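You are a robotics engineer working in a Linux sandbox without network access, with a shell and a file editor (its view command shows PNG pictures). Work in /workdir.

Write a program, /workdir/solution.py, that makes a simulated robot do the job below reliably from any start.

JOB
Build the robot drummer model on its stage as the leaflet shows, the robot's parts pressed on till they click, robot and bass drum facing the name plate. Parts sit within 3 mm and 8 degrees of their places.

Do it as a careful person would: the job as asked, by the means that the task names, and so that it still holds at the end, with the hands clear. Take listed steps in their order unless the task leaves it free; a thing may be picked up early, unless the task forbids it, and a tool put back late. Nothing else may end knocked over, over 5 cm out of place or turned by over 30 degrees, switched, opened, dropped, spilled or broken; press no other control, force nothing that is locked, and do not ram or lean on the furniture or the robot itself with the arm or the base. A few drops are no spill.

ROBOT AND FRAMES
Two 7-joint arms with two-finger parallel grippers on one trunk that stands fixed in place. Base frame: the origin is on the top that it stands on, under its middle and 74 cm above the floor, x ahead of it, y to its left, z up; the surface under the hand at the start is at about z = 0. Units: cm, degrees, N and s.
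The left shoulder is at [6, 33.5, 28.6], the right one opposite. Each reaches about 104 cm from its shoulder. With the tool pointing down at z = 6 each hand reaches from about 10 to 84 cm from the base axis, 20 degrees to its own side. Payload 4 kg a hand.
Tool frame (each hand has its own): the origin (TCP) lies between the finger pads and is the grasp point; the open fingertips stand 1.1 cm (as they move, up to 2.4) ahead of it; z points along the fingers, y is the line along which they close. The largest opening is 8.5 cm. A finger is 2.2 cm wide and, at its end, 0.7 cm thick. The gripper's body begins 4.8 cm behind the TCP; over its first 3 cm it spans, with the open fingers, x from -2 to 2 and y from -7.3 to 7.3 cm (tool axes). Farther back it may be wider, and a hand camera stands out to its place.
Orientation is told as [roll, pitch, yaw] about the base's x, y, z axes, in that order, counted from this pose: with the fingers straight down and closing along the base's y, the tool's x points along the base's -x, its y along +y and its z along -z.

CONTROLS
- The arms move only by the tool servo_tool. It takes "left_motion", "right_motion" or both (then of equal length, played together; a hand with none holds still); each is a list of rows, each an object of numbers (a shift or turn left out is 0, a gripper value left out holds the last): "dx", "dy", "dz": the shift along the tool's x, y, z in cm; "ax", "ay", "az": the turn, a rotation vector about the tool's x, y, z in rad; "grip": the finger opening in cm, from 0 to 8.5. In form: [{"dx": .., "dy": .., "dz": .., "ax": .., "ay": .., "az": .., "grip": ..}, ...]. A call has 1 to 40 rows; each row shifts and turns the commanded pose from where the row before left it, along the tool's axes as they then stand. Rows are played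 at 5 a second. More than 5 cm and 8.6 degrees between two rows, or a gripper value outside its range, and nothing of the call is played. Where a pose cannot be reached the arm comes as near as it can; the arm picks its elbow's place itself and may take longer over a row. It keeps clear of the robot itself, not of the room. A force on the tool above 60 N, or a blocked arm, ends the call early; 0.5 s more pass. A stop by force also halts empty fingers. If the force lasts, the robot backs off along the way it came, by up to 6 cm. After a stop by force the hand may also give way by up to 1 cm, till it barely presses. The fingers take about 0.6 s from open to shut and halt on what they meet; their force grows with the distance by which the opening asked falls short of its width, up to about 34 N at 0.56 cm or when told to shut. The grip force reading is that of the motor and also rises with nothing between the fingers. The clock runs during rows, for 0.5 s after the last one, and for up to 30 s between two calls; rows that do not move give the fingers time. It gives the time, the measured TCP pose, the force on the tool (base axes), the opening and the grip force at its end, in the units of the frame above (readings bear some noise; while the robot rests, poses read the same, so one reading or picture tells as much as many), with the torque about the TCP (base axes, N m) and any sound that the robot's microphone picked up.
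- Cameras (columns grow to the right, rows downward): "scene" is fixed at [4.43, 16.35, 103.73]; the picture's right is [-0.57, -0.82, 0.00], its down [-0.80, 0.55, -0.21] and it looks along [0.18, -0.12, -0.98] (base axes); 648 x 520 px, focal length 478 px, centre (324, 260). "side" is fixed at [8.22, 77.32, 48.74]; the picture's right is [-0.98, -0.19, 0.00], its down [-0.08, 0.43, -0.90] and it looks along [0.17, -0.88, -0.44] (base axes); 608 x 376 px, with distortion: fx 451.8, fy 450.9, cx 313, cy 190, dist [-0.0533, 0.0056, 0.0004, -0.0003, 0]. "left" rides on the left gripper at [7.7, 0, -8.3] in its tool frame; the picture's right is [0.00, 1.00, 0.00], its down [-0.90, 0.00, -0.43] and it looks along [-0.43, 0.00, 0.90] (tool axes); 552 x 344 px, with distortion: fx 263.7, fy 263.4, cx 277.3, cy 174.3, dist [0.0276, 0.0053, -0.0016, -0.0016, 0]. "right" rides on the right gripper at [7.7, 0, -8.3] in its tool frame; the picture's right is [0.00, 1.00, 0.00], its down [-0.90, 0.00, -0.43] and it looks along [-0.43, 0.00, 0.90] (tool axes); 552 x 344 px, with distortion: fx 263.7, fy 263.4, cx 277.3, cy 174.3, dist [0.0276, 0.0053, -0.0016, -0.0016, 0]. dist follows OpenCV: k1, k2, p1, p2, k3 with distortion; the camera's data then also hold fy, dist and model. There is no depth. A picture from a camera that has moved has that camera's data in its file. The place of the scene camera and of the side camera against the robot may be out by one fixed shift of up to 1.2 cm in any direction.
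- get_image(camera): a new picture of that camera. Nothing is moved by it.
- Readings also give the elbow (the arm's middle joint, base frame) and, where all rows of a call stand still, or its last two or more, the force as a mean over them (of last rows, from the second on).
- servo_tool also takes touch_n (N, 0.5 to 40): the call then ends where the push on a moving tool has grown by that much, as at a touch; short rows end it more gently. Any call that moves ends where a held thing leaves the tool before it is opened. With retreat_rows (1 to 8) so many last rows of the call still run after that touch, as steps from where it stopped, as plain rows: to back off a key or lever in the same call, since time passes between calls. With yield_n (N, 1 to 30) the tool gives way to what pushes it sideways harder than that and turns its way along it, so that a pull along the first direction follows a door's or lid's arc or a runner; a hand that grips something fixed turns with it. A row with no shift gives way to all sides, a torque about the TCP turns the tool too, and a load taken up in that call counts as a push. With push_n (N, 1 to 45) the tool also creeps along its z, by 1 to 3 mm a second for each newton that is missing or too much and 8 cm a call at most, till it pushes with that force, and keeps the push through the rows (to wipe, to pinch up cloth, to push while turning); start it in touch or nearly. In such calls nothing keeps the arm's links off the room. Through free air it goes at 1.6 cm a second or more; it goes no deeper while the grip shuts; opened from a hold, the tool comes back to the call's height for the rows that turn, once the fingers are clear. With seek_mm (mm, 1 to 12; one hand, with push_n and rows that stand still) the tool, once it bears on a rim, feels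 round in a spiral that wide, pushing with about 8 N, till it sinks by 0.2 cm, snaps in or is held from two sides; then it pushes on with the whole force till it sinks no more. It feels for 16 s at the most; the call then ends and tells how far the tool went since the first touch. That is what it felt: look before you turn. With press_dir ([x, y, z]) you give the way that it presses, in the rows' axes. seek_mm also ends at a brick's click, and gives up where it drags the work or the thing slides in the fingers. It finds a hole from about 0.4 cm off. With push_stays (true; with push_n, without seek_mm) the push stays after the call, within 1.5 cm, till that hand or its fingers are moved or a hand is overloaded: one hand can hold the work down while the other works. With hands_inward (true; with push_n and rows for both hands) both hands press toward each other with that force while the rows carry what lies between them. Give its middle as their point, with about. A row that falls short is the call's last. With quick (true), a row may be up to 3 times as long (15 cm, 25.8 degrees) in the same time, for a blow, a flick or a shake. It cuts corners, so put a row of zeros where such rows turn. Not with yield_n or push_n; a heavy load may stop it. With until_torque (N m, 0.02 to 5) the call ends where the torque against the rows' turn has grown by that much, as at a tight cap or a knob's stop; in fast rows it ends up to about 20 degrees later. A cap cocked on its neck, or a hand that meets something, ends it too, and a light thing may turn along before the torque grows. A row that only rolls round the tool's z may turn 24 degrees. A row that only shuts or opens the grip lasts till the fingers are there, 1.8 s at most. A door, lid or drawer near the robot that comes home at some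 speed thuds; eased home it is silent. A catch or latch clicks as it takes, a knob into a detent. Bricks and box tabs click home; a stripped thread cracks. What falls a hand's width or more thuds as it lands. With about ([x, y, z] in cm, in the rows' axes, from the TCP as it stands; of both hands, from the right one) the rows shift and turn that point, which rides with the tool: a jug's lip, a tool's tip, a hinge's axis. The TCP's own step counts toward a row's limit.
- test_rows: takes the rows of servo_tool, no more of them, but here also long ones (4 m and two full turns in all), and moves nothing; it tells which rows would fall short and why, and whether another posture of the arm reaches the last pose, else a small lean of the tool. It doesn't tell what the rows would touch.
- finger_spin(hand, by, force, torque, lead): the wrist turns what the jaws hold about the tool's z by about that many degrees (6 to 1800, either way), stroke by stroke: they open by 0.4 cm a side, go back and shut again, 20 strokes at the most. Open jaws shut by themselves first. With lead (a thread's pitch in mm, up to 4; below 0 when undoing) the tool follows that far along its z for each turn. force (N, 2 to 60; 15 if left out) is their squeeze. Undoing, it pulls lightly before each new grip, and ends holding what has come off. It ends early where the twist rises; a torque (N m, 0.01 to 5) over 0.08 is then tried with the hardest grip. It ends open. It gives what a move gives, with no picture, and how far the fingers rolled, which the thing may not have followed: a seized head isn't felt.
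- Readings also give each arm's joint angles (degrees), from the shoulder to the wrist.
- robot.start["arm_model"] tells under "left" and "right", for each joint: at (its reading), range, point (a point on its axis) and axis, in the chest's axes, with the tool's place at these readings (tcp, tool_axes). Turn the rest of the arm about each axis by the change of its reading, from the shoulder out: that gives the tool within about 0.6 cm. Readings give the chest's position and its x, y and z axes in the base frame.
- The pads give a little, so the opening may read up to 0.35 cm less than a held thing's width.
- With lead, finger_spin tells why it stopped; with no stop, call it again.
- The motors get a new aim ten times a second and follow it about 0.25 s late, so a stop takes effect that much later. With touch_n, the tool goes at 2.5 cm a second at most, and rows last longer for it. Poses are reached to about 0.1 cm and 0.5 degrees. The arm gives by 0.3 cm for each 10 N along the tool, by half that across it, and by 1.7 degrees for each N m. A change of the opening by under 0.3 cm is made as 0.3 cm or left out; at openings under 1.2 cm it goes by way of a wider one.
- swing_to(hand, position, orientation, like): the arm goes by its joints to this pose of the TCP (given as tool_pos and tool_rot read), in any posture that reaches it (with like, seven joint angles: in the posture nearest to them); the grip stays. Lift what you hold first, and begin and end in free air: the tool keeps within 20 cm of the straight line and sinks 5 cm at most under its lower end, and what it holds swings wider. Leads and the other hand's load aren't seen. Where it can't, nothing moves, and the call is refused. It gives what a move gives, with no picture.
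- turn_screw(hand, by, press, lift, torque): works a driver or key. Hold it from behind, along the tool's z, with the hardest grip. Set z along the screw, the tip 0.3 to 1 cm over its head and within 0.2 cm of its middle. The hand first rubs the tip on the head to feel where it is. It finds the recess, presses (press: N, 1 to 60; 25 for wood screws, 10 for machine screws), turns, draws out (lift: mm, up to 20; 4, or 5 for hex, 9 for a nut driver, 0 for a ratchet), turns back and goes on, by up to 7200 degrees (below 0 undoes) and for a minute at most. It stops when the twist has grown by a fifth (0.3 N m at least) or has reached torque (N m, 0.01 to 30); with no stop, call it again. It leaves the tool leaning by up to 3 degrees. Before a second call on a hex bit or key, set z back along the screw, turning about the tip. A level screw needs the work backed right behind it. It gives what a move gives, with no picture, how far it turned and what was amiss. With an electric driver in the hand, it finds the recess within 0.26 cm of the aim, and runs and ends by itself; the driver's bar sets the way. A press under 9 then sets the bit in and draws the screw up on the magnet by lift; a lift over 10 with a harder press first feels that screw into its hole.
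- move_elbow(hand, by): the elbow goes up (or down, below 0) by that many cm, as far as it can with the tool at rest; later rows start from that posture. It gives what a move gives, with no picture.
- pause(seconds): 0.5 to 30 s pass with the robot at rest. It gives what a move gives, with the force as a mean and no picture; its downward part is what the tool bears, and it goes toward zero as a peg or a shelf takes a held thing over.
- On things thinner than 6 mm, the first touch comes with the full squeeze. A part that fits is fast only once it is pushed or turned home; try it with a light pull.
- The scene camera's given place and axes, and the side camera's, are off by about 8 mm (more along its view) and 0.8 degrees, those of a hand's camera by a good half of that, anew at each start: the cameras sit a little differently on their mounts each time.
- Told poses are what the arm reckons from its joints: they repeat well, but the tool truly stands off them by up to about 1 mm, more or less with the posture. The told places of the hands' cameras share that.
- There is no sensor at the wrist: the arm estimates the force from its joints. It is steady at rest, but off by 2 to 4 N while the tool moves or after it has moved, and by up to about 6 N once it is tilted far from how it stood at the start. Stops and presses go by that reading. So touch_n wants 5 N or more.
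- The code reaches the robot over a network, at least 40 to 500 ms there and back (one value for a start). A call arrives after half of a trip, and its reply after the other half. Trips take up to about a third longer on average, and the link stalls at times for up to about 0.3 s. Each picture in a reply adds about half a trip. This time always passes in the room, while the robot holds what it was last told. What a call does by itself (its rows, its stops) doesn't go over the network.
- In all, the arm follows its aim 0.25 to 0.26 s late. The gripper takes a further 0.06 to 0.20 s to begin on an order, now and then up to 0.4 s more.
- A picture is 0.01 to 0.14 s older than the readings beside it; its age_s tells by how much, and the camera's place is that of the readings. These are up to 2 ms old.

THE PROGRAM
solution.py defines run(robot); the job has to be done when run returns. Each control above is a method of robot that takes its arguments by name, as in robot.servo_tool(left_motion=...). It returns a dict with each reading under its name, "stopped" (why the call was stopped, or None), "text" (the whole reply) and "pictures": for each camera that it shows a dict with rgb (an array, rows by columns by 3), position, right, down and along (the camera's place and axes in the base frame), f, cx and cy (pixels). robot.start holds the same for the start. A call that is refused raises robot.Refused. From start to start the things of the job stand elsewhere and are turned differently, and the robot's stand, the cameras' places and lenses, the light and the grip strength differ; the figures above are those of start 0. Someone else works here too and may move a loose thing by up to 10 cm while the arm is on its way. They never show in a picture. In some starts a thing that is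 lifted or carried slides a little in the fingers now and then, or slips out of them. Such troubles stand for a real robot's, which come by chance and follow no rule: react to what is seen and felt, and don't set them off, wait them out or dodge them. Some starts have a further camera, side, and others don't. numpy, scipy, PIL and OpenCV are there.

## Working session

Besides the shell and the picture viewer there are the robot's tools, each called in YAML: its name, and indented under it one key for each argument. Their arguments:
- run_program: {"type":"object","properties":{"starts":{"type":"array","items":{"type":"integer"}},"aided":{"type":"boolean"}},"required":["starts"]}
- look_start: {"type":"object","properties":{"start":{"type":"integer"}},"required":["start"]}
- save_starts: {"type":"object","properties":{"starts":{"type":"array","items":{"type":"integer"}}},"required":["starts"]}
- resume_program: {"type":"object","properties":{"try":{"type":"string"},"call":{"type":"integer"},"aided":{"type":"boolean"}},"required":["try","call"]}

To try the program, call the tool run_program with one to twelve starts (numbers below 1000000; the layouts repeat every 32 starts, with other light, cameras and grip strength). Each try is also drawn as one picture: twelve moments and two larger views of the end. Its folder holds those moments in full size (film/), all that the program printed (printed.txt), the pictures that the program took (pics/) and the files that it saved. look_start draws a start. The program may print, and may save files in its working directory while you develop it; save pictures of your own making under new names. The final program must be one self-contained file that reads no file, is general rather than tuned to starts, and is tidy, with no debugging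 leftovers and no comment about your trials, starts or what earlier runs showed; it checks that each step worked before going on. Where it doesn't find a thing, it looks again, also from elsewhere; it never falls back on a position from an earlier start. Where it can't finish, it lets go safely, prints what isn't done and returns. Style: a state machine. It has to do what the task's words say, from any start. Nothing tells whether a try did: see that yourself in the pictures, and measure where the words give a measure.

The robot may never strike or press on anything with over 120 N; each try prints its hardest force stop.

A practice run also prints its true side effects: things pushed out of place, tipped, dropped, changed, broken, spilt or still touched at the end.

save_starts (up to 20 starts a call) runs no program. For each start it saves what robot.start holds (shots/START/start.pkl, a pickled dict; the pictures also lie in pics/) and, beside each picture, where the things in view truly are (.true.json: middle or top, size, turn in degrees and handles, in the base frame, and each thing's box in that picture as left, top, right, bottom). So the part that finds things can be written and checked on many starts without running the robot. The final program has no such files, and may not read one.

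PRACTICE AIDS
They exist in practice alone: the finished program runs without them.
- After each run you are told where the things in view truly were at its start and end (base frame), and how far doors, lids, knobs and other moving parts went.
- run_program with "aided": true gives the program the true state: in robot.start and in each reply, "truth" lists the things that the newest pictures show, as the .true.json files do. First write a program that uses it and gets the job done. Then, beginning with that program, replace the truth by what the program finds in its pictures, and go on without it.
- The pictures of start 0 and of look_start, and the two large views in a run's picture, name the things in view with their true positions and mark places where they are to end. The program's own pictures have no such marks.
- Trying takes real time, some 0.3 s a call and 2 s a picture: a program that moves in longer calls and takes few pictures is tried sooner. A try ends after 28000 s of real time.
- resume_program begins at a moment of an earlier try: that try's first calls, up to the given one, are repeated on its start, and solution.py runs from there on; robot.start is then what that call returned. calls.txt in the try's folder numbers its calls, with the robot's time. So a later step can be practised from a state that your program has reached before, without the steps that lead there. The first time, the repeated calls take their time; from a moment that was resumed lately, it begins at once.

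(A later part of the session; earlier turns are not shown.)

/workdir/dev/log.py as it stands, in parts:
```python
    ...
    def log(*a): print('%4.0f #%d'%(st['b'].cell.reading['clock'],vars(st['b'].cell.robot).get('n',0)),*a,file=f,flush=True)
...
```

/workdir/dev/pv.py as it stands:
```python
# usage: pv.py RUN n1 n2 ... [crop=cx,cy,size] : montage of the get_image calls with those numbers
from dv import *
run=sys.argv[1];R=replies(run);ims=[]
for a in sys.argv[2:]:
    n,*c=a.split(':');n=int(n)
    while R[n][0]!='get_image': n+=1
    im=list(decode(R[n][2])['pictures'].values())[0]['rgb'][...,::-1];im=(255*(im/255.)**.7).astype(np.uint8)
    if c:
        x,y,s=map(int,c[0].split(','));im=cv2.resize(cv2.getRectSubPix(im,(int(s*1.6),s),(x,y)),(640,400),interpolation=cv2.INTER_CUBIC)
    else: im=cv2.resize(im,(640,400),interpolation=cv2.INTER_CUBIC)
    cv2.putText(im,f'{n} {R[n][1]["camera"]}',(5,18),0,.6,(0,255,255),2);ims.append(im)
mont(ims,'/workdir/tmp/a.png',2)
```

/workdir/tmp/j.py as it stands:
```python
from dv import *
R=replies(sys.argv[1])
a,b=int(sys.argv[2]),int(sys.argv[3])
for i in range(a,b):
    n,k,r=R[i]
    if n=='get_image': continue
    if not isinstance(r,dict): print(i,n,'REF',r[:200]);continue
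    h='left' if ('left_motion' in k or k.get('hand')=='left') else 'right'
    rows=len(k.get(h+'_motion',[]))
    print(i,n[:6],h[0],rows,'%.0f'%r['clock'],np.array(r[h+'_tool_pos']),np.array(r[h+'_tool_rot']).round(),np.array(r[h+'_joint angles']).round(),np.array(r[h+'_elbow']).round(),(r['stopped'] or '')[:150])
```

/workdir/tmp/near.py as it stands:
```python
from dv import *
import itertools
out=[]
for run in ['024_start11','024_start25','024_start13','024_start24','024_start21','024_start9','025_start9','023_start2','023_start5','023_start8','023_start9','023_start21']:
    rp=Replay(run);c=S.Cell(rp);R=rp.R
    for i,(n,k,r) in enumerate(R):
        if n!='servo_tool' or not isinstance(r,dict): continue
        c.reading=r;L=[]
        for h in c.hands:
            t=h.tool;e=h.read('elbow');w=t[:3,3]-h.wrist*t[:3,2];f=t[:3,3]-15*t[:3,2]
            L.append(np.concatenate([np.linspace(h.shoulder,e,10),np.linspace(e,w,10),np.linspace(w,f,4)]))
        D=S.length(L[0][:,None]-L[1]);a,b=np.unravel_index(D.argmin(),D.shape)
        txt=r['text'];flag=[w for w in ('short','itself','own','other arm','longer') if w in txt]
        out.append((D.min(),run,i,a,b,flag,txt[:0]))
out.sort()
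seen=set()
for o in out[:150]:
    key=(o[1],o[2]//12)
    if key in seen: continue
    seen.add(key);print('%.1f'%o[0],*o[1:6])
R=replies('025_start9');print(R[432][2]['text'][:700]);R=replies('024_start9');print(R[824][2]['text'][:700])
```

run_program:
  starts: [1025,1027,1028,1031,1033,1037]

```text
start 1025: the program ran to its end; ended at 1234 s after 605 calls; force stops 0; side effects: none; picture: runs/029_start1025/film.png
truly, at the start (base frame, cm): model stage middle [37.3, -2.5, 2.2], turned -90.0 degrees; model bass drum middle [42.8, 17.5, 5.3], turned -90.0 degrees; small model tom middle [21.0, 13.8, 2.3], turned 153.0 degrees; large model tom middle [19.2, 30.4, 2.7], turned -17.0 degrees; model floor tom middle [43.3, 30.0, 3.5], turned -90.0 degrees; model snare drum middle [23.4, 20.6, 3.4], turned -70.0 degrees; model cymbal stand middle [33.3, 14.5, 6.3], turned -90.0 degrees; large model cymbal middle [10.5, 10.7, 0.8], turned -155.0 degrees; model cymbal stand middle [45.3, -19.5, 6.3], turned -90.0 degrees; small model cymbal middle [21.7, -4.0, 1.7], turned 19.0 degrees; seated robot legs middle [43.3, -35.5, 3.7], turned -90.0 degrees; robot torso middle [51.5, -31.3, 1.8], turned 95.0 degrees; robot arm middle [16.5, -21.9, 0.6], turned -103.0 degrees; robot arm middle [20.1, -30.5, 1.5], turned -108.0 degrees; robot head middle [31.8, -43.4, 1.6], turned -76.0 degrees; drummer leaflet middle [62.1, -4.4, 13.3], turned -87.0 degrees
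truly, at the end (base frame, cm): model stage middle [37.3, -2.5, 2.2], turned -90.0 degrees; model bass drum middle [32.2, -2.5, 6.9], turned -89.0 degrees; small model tom middle [32.3, -5.1, 11.7], turned -86.0 degrees; large model tom middle [32.1, 0.0, 12.1], turned 46.0 degrees; model floor tom middle [40.1, 4.1, 5.1], turned 50.0 degrees; model snare drum middle [40.2, -9.1, 5.0], turned -69.0 degrees; model cymbal stand middle [32.2, 7.3, 7.9], turned -30.0 degrees; large model cymbal middle [32.2, 7.2, 13.1], turned -76.0 degrees; model cymbal stand middle [32.2, -12.3, 7.9], turned -110.0 degrees; small model cymbal middle [32.2, -12.3, 13.1], turned -41.0 degrees; seated robot legs middle [41.7, -2.5, 5.3], turned -90.0 degrees; robot torso middle [43.1, -2.5, 9.8], turned -90.0 degrees; robot arm middle [40.5, 0.7, 11.0], turned -90.0 degrees; robot arm middle [40.6, -5.7, 11.0], turned -90.0 degrees; robot head middle [43.1, -2.5, 12.8], turned -89.0 degrees; teal band t-shirt middle [37.8, 56.9, 3.6], its own corners (two of the hem, then the upper outer ends) [[37.3, 64.8, 0.5], [38.1, 57.6, 0.5], [27.9, 52.0, 0.5], [45.4, 62.4, 0.5]], the middle of its top edge [35.4, 48.5, 0.9], 21% lying open
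CARRY, right arm: it has slipped from the fingers
The drummer is built.
clock 1234 setbacks 1

start 1027: the program ran to its end; ended at 1037 s after 516 calls; force stops 0; side effects: none; picture: runs/029_start1027/film.png
truly, at the start (base frame, cm): model stage middle [39.1, 2.9, 2.2], turned 96.0 degrees; model bass drum middle [42.8, 22.5, 5.3], turned -90.0 degrees; small model tom middle [21.9, 23.7, 2.3], turned -81.0 degrees; large model tom middle [21.4, 35.7, 2.7], turned 9.0 degrees; model floor tom middle [43.3, 35.0, 3.5], turned -90.0 degrees; model snare drum middle [33.3, 28.5, 3.4], turned -90.0 degrees; model cymbal stand middle [33.3, 19.5, 6.3], turned -90.0 degrees; large model cymbal middle [9.9, 21.2, 0.8], turned 16.0 degrees; model cymbal stand middle [45.3, -14.5, 6.3], turned -90.0 degrees; small model cymbal middle [19.1, 0.2, 1.7], turned -156.0 degrees; seated robot legs middle [43.3, -30.5, 3.7], turned -90.0 degrees; robot torso middle [43.8, -22.0, 3.6], turned -90.0 degrees; robot arm middle [30.1, -39.3, 1.5], turned -73.0 degrees; robot arm middle [28.2, -24.0, 2.4], turned -90.0 degrees; robot head middle [21.5, -18.9, 2.2], turned -170.0 degrees; green project board middle [34.3, 2.5, 0.5], turned -90.0 degrees
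truly, at the end (base frame, cm): model stage middle [38.9, 2.5, 2.2], turned 98.0 degrees; model bass drum middle [44.1, 3.2, 6.9], turned 97.0 degrees; small model tom middle [43.8, 5.8, 11.7], turned 39.0 degrees; large model tom middle [44.5, 0.6, 12.1], turned 48.0 degrees; model floor tom middle [37.1, -4.4, 5.1], turned 90.0 degrees; model snare drum middle [35.3, 8.7, 5.0], turned -30.0 degrees; model cymbal stand middle [42.8, 12.9, 7.9], turned -110.0 degrees; large model cymbal middle [45.4, -6.5, 13.1], turned -4.0 degrees; model cymbal stand middle [45.4, -6.5, 7.9], turned -110.0 degrees; small model cymbal middle [42.9, 12.9, 13.1], turned -76.0 degrees; seated robot legs middle [34.6, 2.0, 5.3], turned 98.0 degrees; robot torso middle [33.2, 1.8, 9.8], turned 99.0 degrees; robot arm middle [36.2, -1.0, 11.0], turned 99.0 degrees; robot arm middle [35.3, 5.3, 11.0], turned 98.0 degrees; robot head middle [33.2, 1.8, 12.8], turned 99.0 degrees; teal band t-shirt middle [37.8, 61.9, 3.6], its own corners (two of the hem, then the upper outer ends) [[37.3, 69.8, 0.5], [38.1, 62.6, 0.5], [27.9, 57.0, 0.5], [45.4, 67.4, 0.5]], the middle of its top edge [35.4, 53.5, 0.9], 21% lying open
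PICK, large cymbal: the fingers did not close on it
The drummer is built.
clock 1037 setbacks 1

start 1028: the program ran to its end; ended at 1329 s after 614 calls; force stops 0; side effects: none; picture: runs/029_start1028/film.png
truly, at the start (base frame, cm): model stage middle [37.3, 2.5, 2.2], turned -90.0 degrees; model bass drum middle [42.8, 22.5, 5.3], turned -90.0 degrees; small model tom middle [13.5, 20.2, 1.5], turned -14.0 degrees; large model tom middle [21.6, 47.1, 2.0], turned 1.0 degrees; model floor tom middle [43.3, 35.0, 3.5], turned -90.0 degrees; model snare drum middle [33.3, 28.5, 3.4], turned -90.0 degrees; model cymbal stand middle [33.3, 19.5, 6.3], turned -90.0 degrees; large model cymbal middle [10.1, 21.1, 0.8], turned 156.0 degrees; model cymbal stand middle [35.1, -12.9, 6.3], turned -5.0 degrees; small model cymbal middle [12.3, 5.0, 0.8], turned -132.0 degrees; seated robot legs middle [43.3, -30.5, 3.7], turned -90.0 degrees; robot torso middle [43.8, -22.0, 3.6], turned -90.0 degrees; robot arm middle [34.7, -36.5, 1.5], turned 1.0 degrees; robot arm middle [28.2, -24.0, 2.4], turned -90.0 degrees; robot head middle [14.5, -24.1, 1.3], turned 62.0 degrees; drummer leaflet middle [61.0, 4.7, 13.3], turned -90.0 degrees
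truly, at the end (base frame, cm): model stage middle [37.3, 2.5, 2.2], turned -90.0 degrees; model bass drum middle [32.2, 2.5, 6.9], turned -91.0 degrees; small model tom middle [32.1, -0.2, 11.7], turned -20.0 degrees; large model tom middle [32.2, 5.0, 12.1], turned 89.0 degrees; model floor tom middle [40.2, 9.1, 5.1], turned -110.0 degrees; model snare drum middle [40.1, -4.2, 5.0], turned -173.0 degrees; model cymbal stand middle [32.2, 12.3, 7.9], turned -130.0 degrees; large model cymbal middle [32.2, 12.3, 13.1], turned 143.0 degrees; model cymbal stand middle [32.1, -7.3, 7.9], turned 34.0 degrees; small model cymbal middle [32.1, -7.3, 13.1], turned -132.0 degrees; seated robot legs middle [41.7, 2.4, 5.3], turned -90.0 degrees; robot torso middle [43.1, 2.4, 9.8], turned -90.0 degrees; robot arm middle [40.5, -0.8, 11.0], turned -90.0 degrees; robot arm middle [40.6, 5.6, 11.0], turned -90.0 degrees; robot head middle [43.1, 2.4, 12.8], turned -90.0 degrees; teal band t-shirt middle [37.8, 61.9, 3.6], its own corners (two of the hem, then the upper outer ends) [[37.3, 69.8, 0.5], [38.1, 62.6, 0.5], [27.9, 57.0, 0.5], [45.4, 67.4, 0.5]], the middle of its top edge [35.4, 53.5, 0.9], 21% lying open
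truly, parts that move: seventh cooler louvre turns from 0 (shut) to 35 (open) degrees: 0 at the start, 0 to 0 on the way, 0 at the end; cooler speed button slides from 0 (shut) to 1 (open) mm: -0 at the start, -0 to -0 on the way, -0 at the end; cooler swing button slides from 0 (shut) to 1 (open) mm: -0 at the start, -0 to -0 on the way, -0 at the end
PASS_ON, small tom: the other hand does not see it
The drummer is built.
clock 1329 setbacks 1

start 1031: the program ran to its end; ended at 1235 s after 609 calls; force stops 0; side effects: none; picture: runs/029_start1031/film.png
truly, at the start (base frame, cm): model stage middle [37.3, -2.5, 2.2], turned -90.0 degrees; model bass drum middle [42.8, 17.5, 5.3], turned -90.0 degrees; small model tom middle [23.3, 16.2, 2.3], turned -18.0 degrees; large model tom middle [19.7, 32.4, 2.7], turned -95.0 degrees; model floor tom middle [43.3, 30.0, 3.5], turned -90.0 degrees; model snare drum middle [16.5, 22.7, 1.9], turned 46.0 degrees; model cymbal stand middle [49.7, 2.9, 6.3], turned 5.0 degrees; large model cymbal middle [19.6, 5.2, 1.7], turned -48.0 degrees; model cymbal stand middle [45.3, -19.5, 6.3], turned -90.0 degrees; small model cymbal middle [23.9, -3.8, 1.7], turned -111.0 degrees; seated robot legs middle [43.3, -35.5, 3.7], turned -90.0 degrees; robot torso middle [51.4, -30.1, 1.8], turned 87.0 degrees; robot arm middle [28.2, -21.5, 2.4], turned -90.0 degrees; robot arm middle [16.2, -24.8, 1.0], turned -180.0 degrees; robot head middle [28.3, -36.5, 2.2], turned -90.0 degrees; green project board middle [34.3, -2.5, 0.5], turned -90.0 degrees
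truly, at the end (base frame, cm): model stage middle [37.4, -2.5, 2.2], turned -90.0 degrees; model bass drum middle [32.2, -2.5, 6.9], turned -89.0 degrees; small model tom middle [32.2, -5.1, 11.7], turned 103.0 degrees; large model tom middle [32.2, 0.0, 12.1], turned -55.0 degrees; model floor tom middle [40.2, 4.1, 5.1], turned 31.0 degrees; model snare drum middle [40.2, -9.1, 5.0], turned 33.0 degrees; model cymbal stand middle [32.2, 7.3, 7.9], turned 25.0 degrees; large model cymbal middle [32.2, 7.2, 13.1], turned -5.0 degrees; model cymbal stand middle [32.2, -12.3, 7.9], turned -90.0 degrees; small model cymbal middle [32.2, -12.3, 13.1], turned -172.0 degrees; seated robot legs middle [41.7, -2.5, 5.3], turned -90.0 degrees; robot torso middle [43.2, -2.5, 9.8], turned -89.0 degrees; robot arm middle [40.5, 0.7, 11.0], turned -89.0 degrees; robot arm middle [40.6, -5.7, 11.0], turned -89.0 degrees; robot head middle [43.2, -2.5, 12.8], turned -89.0 degrees; teal band t-shirt middle [37.8, 56.9, 3.6], its own corners (two of the hem, then the upper outer ends) [[37.3, 64.8, 0.5], [38.1, 57.6, 0.5], [27.9, 52.0, 0.5], [45.4, 62.4, 0.5]], the middle of its top edge [35.4, 48.5, 0.9], 21% lying open
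truly, parts that move: seventh cooler louvre turns from 0 (shut) to 35 (open) degrees: 0 at the start, 0 to 0 on the way, 0 at the end
CARRY, floor tom: the left arm was stopped: stopped in row 8 (left hand): the held thing left the tool; the commanded pose is now the measured one
CARRY, large cymbal: the left arm was stopped: stopped in row 7 (left hand): the held thing left the tool; the commanded pose is now the measured one
The drummer is built.
clock 1235 setbacks 2

start 1033: the program ran to its end; ended at 1584 s after 627 calls; force stops 0; side effects: none; picture: runs/029_start1033/film.png
truly, at the start (base frame, cm): model stage middle [33.9, -1.5, 2.2], turned -91.0 degrees; model bass drum middle [39.7, 18.4, 5.3], turned -91.0 degrees; small model tom middle [4.7, 11.9, 1.4], turned 165.0 degrees; large model tom middle [17.5, 35.4, 2.7], turned 21.0 degrees; model floor tom middle [40.4, 30.9, 3.5], turned -91.0 degrees; model snare drum middle [17.4, 24.4, 3.4], turned -15.0 degrees; model cymbal stand middle [30.1, 15.6, 6.3], turned -91.0 degrees; large model cymbal middle [18.6, 14.5, 1.7], turned -132.0 degrees; model cymbal stand middle [36.1, -17.6, 6.3], turned -105.0 degrees; small model cymbal middle [17.7, -2.2, 1.7], turned -58.0 degrees; seated robot legs middle [39.5, -34.6, 3.7], turned -91.0 degrees; robot torso middle [40.1, -26.1, 3.6], turned -91.0 degrees; robot arm middle [24.7, -42.0, 0.6], turned 3.0 degrees; robot arm middle [18.8, -26.2, 1.5], turned 162.0 degrees; robot head middle [20.2, -36.5, 2.2], turned 56.0 degrees; drummer leaflet middle [58.2, -2.5, 13.3], turned -90.0 degrees
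truly, at the end (base frame, cm): model stage middle [34.0, -1.5, 2.2], turned -91.0 degrees; model bass drum middle [28.8, -1.4, 6.9], turned -90.0 degrees; small model tom middle [28.8, -4.0, 11.7], turned 105.0 degrees; large model tom middle [28.8, 1.2, 12.1], turned 40.0 degrees; model floor tom middle [36.9, 5.1, 5.1], turned -30.0 degrees; model snare drum middle [36.6, -8.2, 5.0], turned -35.0 degrees; model cymbal stand middle [28.9, 8.4, 7.9], turned -111.0 degrees; large model cymbal middle [29.0, 8.3, 13.1], turned -92.0 degrees; model cymbal stand middle [28.6, -11.2, 7.9], turned -106.0 degrees; small model cymbal middle [28.7, -11.2, 13.1], turned -77.0 degrees; seated robot legs middle [38.3, -1.6, 5.3], turned -91.0 degrees; robot torso middle [39.8, -1.6, 9.8], turned -91.0 degrees; robot arm middle [37.1, -4.7, 11.0], turned -91.0 degrees; robot arm middle [37.2, 1.7, 11.0], turned -91.0 degrees; robot head middle [39.8, -1.6, 12.8], turned -92.0 degrees; teal band t-shirt middle [32.8, 56.9, 3.6], its own corners (two of the hem, then the upper outer ends) [[32.3, 64.8, 0.5], [33.1, 57.6, 0.5], [22.9, 52.0, 0.5], [40.4, 62.4, 0.5]], the middle of its top edge [30.4, 48.5, 0.9], 21% lying open
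truly, parts that move: cooler swing button slides from 0 (shut) to 1 (open) mm: -0 at the start, -0 to -0 on the way, -0 at the end; seventh cooler louvre turns from 0 (shut) to 35 (open) degrees: 0 at the start, 0 to 0 on the way, 0 at the end; cooler cool button slides from 0 (shut) to 1 (open) mm: -0 at the start, -0 to -0 on the way, -0 at the end
The drummer is built.
clock 1584 setbacks 0

start 1037: the program ran to its end; ended at 1253 s after 523 calls; force stops 0; side effects: none; picture: runs/029_start1037/film.png
truly, at the start (base frame, cm): model stage middle [37.3, -2.5, 2.2], turned -90.0 degrees; model bass drum middle [42.8, 17.5, 5.3], turned -90.0 degrees; small model tom middle [14.7, 14.4, 1.4], turned -116.0 degrees; large model tom middle [14.7, 40.1, 2.0], turned -132.0 degrees; model floor tom middle [43.3, 30.0, 3.5], turned -90.0 degrees; model snare drum middle [33.3, 23.5, 3.4], turned -90.0 degrees; model cymbal stand middle [33.3, 14.5, 6.3], turned -90.0 degrees; large model cymbal middle [6.1, 20.4, 0.8], turned -13.0 degrees; model cymbal stand middle [53.9, -18.6, 4.8], turned 10.0 degrees; small model cymbal middle [19.4, -8.6, 1.7], turned 46.0 degrees; seated robot legs middle [43.3, -35.5, 3.7], turned -90.0 degrees; robot torso middle [43.8, -27.0, 3.6], turned -90.0 degrees; robot arm middle [28.2, -21.5, 2.4], turned -90.0 degrees; robot arm middle [28.2, -29.0, 2.4], turned -90.0 degrees; robot head middle [20.8, -23.4, 2.2], turned -103.0 degrees; drummer leaflet middle [63.1, -2.6, 13.3], turned -90.0 degrees
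truly, at the end (base frame, cm): model stage middle [37.4, -2.5, 2.2], turned -90.0 degrees; model bass drum middle [32.2, -2.5, 6.9], turned -89.0 degrees; small model tom middle [32.2, -5.1, 11.7], turned 163.0 degrees; large model tom middle [32.2, 0.1, 12.1], turned -85.0 degrees; model floor tom middle [40.2, 4.1, 5.1], turned -70.0 degrees; model snare drum middle [40.2, -9.1, 5.0], turned 169.0 degrees; model cymbal stand middle [32.2, 7.3, 7.9], turned -29.0 degrees; large model cymbal middle [32.2, 7.4, 13.1], turned -52.0 degrees; model cymbal stand middle [32.3, -12.3, 7.9], turned -175.0 degrees; small model cymbal middle [32.3, -12.2, 13.1], turned 23.0 degrees; seated robot legs middle [41.8, -2.5, 5.3], turned -90.0 degrees; robot torso middle [43.2, -2.5, 9.8], turned -90.0 degrees; robot arm middle [40.6, 0.7, 11.0], turned -90.0 degrees; robot arm middle [40.6, -5.7, 11.0], turned -90.0 degrees; robot head middle [43.2, -2.5, 12.8], turned -90.0 degrees; teal band t-shirt middle [37.8, 56.9, 3.6], its own corners (two of the hem, then the upper outer ends) [[37.3, 64.8, 0.5], [38.1, 57.6, 0.5], [27.9, 52.0, 0.5], [45.4, 62.4, 0.5]], the middle of its top edge [35.4, 48.5, 0.9], 21% lying open
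truly, parts that move: cooler swing button slides from 0 (shut) to 1 (open) mm: -0 at the start, -0 to -0 on the way, -0 at the end
The drummer is built.
clock 1253 setbacks 0
```

```bash
cd /workdir; cat > dev/odd.sh <<'EOF'
#!/bin/bash
cd /workdir; python3 dev/sm.py "$1" | grep -v -E "^ *[0-9]+ #[0-9]+ [a-z' ]+: f(i+)? P~*\([lr] [0-9./]+ t[0-9]+\) c~* (PASS\([lr] [0-9./]+ t[0-9]+\) c~* )?L\.\.\.? S( h-?[0-9.]+)?( p[0-9]+\*?>-?[0-9.]+)+ k( pr p28\* k)?$" | grep -v -E "SURVEY$|REVIEW FINISH$|END$" | cut -c1-${2:-260}
EOF
cat > dev/lg.sh <<'EOF'
#!/bin/bash
awk -F'#' -v a=$2 -v b=$3 '{split($2,x," "); if (x[1]>=a && x[1]<=b) print}' /workdir/runs/$1/log.txt | cut -c1-${4:-170}
EOF
chmod +x dev/odd.sh dev/lg.sh; dev/odd.sh '029_*'
```

```text
== 029_start1025
  94 #46 legs: f P(r 3.60/3.60 t0) c L.. S h0.77 p12>0.74 L.. S h0.16 p28*>-0.01 k
 310 #141 right arm: fii P(l 1.63/1.55 t3) h-5.13 c !! it has slipped from the fingers#158  fiii P(l 1.60/1.55 t4) c PASS(r 1.19/1.20 t27) c L.. S h0.16 p8>0.12 k pr p30* k
 721 #350 floor tom: f P(l 4.56/4.60 t1) c L.. S h0.85 p12>0.83 L.. S h-0.02 p8>-0.04 k
== 029_start1027
 820 #414 large cym: f P !! the fingers did not close on it#426  fiii P(r 1.24/1.30 t0) c L.. S h-0.06 p8>-0.07 k
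== 029_start1028
 910 #425 small tom: f P(l 1.89/2.00 t34) c PASS !! the other hand does not see it#448  c PASS(r 2.96/3.00 t79) c L.. S p8>-0.06 k
== 029_start1031
 671 #319 floor tom: f P(l 4.55/4.60 t14) c h4.49 !! the left arm was stopped: stopped in #330  fii P(r 4.51/4.60 t15) c L.. S h0.03 p8>0.01 k
1045 #518 large cym: f P(l 1.29/1.30 t14) c h-3.01 !! the left arm was stopped: stopped in #528  fi P(l 1.29/1.30 t15) c L.. S h-0.01 p8>-0.01 k
== 029_start1033
 527 #197 left arm: f P SHOVE fii P(r-lean 1.63/1.55 t17) c PASS(l 1.21/1.20 t9) c L.. S h0.17 p8>0.15 k pr p30* k
== 029_start1037
 332 #133 left arm: f P(r 1.20/1.20 t20) c L.. S h0.78 L.. S h0.10 p8>0.03 k pr p28* k
 948 #398 small cymstand: fiii P(r 1.20/1.20 t14) c L... S h0.95 p12>0.94 L.. S h0.08 p8>0.07 k
```

```bash
cd /workdir; dev/lg.sh 029_start1027 414 440; echo; dev/lg.sh 029_start1025 150 170; echo; dev/lg.sh 029_start1031 322 340;  dev/lg.sh 029_start1031 520 536; echo; dev/lg.sh 029_start1028 436 450; dev/py dev/pv.py 029_start1027 422 427 428 431
```

```text
 820 #414    measure 2 [0.65 0.31] stage [ 0.01  0.   -0.01] [-0.03 -0.02  0.   -0.11  0.23 -0.  ]
 820 #414 FIND large cymbal left
 820 #414 PICK large cymbal left
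 843 #422    refine True 0.77 [ 0.04 -0.06 -0.11 -0.36 -0.5  -0.  ]
 850 #426   !! the fingers did not close on it
 850 #426 RECOVER large cymbal right
 852 #429    measure 2 [0.] stage [0. 0. 0.]

 338 #151    confirm right arm True 0.55 True [ 18.57 -19.6    0.83  -7.93 -90.46 -12.45]
 338 #151 PICK right arm left
 345 #154    refine True 0.59 [-0.05  0.02  0.03 -0.01  0.06  0.  ]
 350 #157    grip left at [ 18.54 -19.57   0.78] g [2.65 0.3  0.78] [-1.  0.  0.] w 1.63/1.55 tilt 3
 352 #158    stop left row 5 (left hand): the held thing left the tool; the commanded pose is now the measured on [ 17.88 -19.29   6.85] [-0.5 -1.7 -1.5] h -5.13
 352 #158 CARRY right arm left
 352 #158   !! it has slipped from the fingers
 352 #158 RECOVER right arm left
 354 #161    measure 2 [0.55] stage [-0.07 -0.09 -0.14]
 354 #161 FIND right arm left
 366 #167    confirm right arm False 0.07 False [ 18.54 -19.6    2.15  -7.94 -90.41 -12.45]
 366 #167    confirm right arm True 0.43 False [ 18.15 -17.76   0.83 -23.03 -89.17 -27.28]
 374 #169    confirm right arm True 0.51 True [ 18.21 -17.73   0.82 -22.81 -88.63 -27.4 ]
 374 #169 PICK right arm left

 680 #322    refine True 0.41 [ 0.08  0.02  0.06  0.16  0.4  -0.  ]
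 686 #325    grip left at [43.29 30.15  0.87] g [-0.23  0.04  4.05] [ 0.25 -0.04 -0.97] w 4.55/4.60 tilt 14
 688 #326 CARRY floor tom left
 688 #327    load True 0.27 [-0.13 -0.06  0.01 -0.25 -0.15  0.17]
 701 #330    stop left row 8 (left hand): the held thing left the tool; the commanded pose is now the measured on [40.88  4.42 10.98] [ 3.5 -0.4  8.4] h 4.49
 701 #330   !! the left arm was stopped: stopped in row 8 (left hand): the held thing left the tool; the commanded pose is now the measured one
 701 #330 RECOVER floor tom left
 702 #331    stop left row 3 (left hand): the held thing left the tool; the commanded pose is now the measured on [40.61  5.17 13.14] [ 0.4 -1.1 -1.1] 
 702 #333    measure 2 [0.72] stage [-0.1  -0.04  0.09]
 702 #333 FIND floor tom left
1056 #522    refine True 0.70 [ 0.02 -0.03  0.    0.18  0.72 -0.  ]
1061 #525    grip left at [19.66  5.26  0.9 ] g [-0.46  0.27  3.23] [ 0.22 -0.13 -0.97] w 1.29/1.30 tilt 14
1062 #526 CARRY large cymbal left
1062 #527    load True 0.67 [-0.09  0.04 -0.   -1.01 -0.63  0.3 ]
1065 #528    stop left row 7 (left hand): the held thing left the tool; the commanded pose is now the measured on [15.93  3.34 12.42] [-1.   0.6  0.1] h -3.01
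1065 #528   !! the left arm was stopped: stopped in row 7 (left hand): the held thing left the tool; the commanded pose is now the measured one
1065 #528 RECOVER large cymbal left
1065 #530    measure 2 [0.75] stage [-0.06 -0.09  0.09]
1065 #530 FIND large cymbal left

 977 #448    load True 0.37 [ 0.09  0.   -0.03 -0.32 -0.72  0.24]
 977 #448    refine False 0.19 [ 0. -0.  0. -0.  0.  0.]
 977 #448   !! the other hand does not see it
 977 #448 RECOVER small tom left
 977 #450    measure 2 [0.36] stage [-0.06  0.05  0.15]
 977 #450 CARRY small tom left
```

```bash
cd /workdir; dev/lg.sh 029_start1031 333 346;  dev/py tmp/j.py 029_start1031 326 333 | cut -c1-120; dev/py dev/near.py 029_start1031 326 333 1.2;  dev/py tmp/j.py 029_start1027 420 428 | cut -c1-120; dev/py dev/pv.py 029_start1027 422 428 429; cp tmp/a.png tmp/b.png; dev/py dev/pv.py 029_start1031 327 332 333; python3 -c "
import cv2,numpy as np
a,b=cv2.imread('/workdir/tmp/a.png'),cv2.imread('/workdir/tmp/b.png');cv2.imwrite('/workdir/tmp/c.png',cv2.resize(np.vstack([b,a]),None,fx=.75,fy=.75,interpolation=cv2.INTER_AREA))"
```

```text
 702 #333    measure 2 [0.72] stage [-0.1  -0.04  0.09]
 702 #333 FIND floor tom left
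 730 #341    confirm floor tom False 0.12 False [ 40.88   4.09  -0.6    0.28  -0.91 -90.01]
 730 #341    confirm floor tom True 0.42 True [ 40.24   3.98   2.88 -11.17 -10.41  56.9 ]
 730 #341 PICK floor tom left
326 servo_ l 5 688 [43.44 30.04  8.43] [ -0. -14. 120.] [  3.  35. -15. 109.  24.  50.  27.] [30. 32. 63.] 
328 swing_ l 0 690 [43.41 29.94  8.45] [  0. -14. 120.] [ 13.  34.  -1. 109.  15.  48.  36.] [29. 28. 63.] 
329 servo_ l 36 698 [38.96  8.46  8.5 ] [   1.  -11. -134.] [ 38.  33.  13. 110. -27.  43. -52.] [24. 19. 64.] 
330 servo_ l 8 701 [40.88  4.42 10.98] [   0.  -15. -100.] [ 43.  31.  19. 110. -38.  42. -78.] [22. 19. 65.] stopped in
331 servo_ l 5 702 [40.61  5.17 13.14] [   0.  -15. -100.] [ 44.  28.  21. 110. -35.  45. -80.] [21. 20. 66.] stopped in
029_start1031 #326 left floor tom | floor tom min -0.10 at row 4.5/5 ends -0.09 0.03 [43.42 30.05  8.03] w 4.5>4.5 rows: [-0.09 -0.09  0.03]
029_start1031 #329 left floor tom | stage min 1.07 at row 27.8/36 ends 4.09 1.92 [38.02 12.52  7.64] w 4.5>4.5 rows: [1.92 1.44 1.1  1.15]
029_start1031 #329 left floor tom | bass drum min 0.87 at row 27.0/36 ends 4.25 3.61 [37.94 12.9   7.58] w 4.5>4.5 rows: [0.92 0.87 1.13 1.4 ]
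420 swing_ r 0 841 [18.   20.45  9.12] [ -7.   1. -10.] [76. 49. -2. 72.  2. 66. 92.] [14. -2. 56.] 
421 servo_ r 7 843 [ 9.81 21.2   8.85] [-0.  0. 10.] [81. 45. -8. 82.  7. 54. 99.] [11. -4. 58.] 
423 servo_ r 3 846 [ 9.91 21.17  5.68] [ 0.  0. 10.] [ 82.  47.  -7.  84.   6.  49. 100.] [11. -3. 57.] 
424 servo_ r 8 848 [ 9.9  21.2   3.25] [ 0.  0. 10.] [82. 50. -7. 85.  7. 46. 99.] [11. -2. 56.] 
425 servo_ r 1 849 [ 9.89 21.19  3.24] [ 0.  0. 10.] [82. 50. -7. 85.  7. 46. 99.] [11. -2. 56.] 
426 servo_ r 1 850 [ 9.9  21.19  3.24] [ 0.  0. 10.] [82. 50. -7. 85.  7. 46. 99.] [11. -2. 56.] 
427 servo_ r 5 852 [ 9.89 21.18  8.27] [ 0.  0. 10.] [81. 45. -8. 83.  7. 52. 99.] [11. -4. 58.] 
```

```bash
cd /workdir; cat dev/build.sh; wc -l dev/src/*.py; ls runs 2>/dev/null | tail -5; ls
```

```text
#!/bin/bash
# usage: build.sh [extra files]
cd /workdir; cat dev/src/[0-9]*.py "$@" > solution.py
   264 dev/src/10_base.py
    36 dev/src/20_models.py
    94 dev/src/21_parts.py
   156 dev/src/22_kit.py
   188 dev/src/30_vision.py
   139 dev/src/35_search.py
   454 dev/src/40_motion.py
   291 dev/src/50_scene.py
   148 dev/src/60_plans.py
   315 dev/src/70_builder.py
  2085 total
029_start1027
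029_start1028
029_start1031
029_start1033
029_start1037
dev
pics
runs
shots
solution.py
start0
tmp
```

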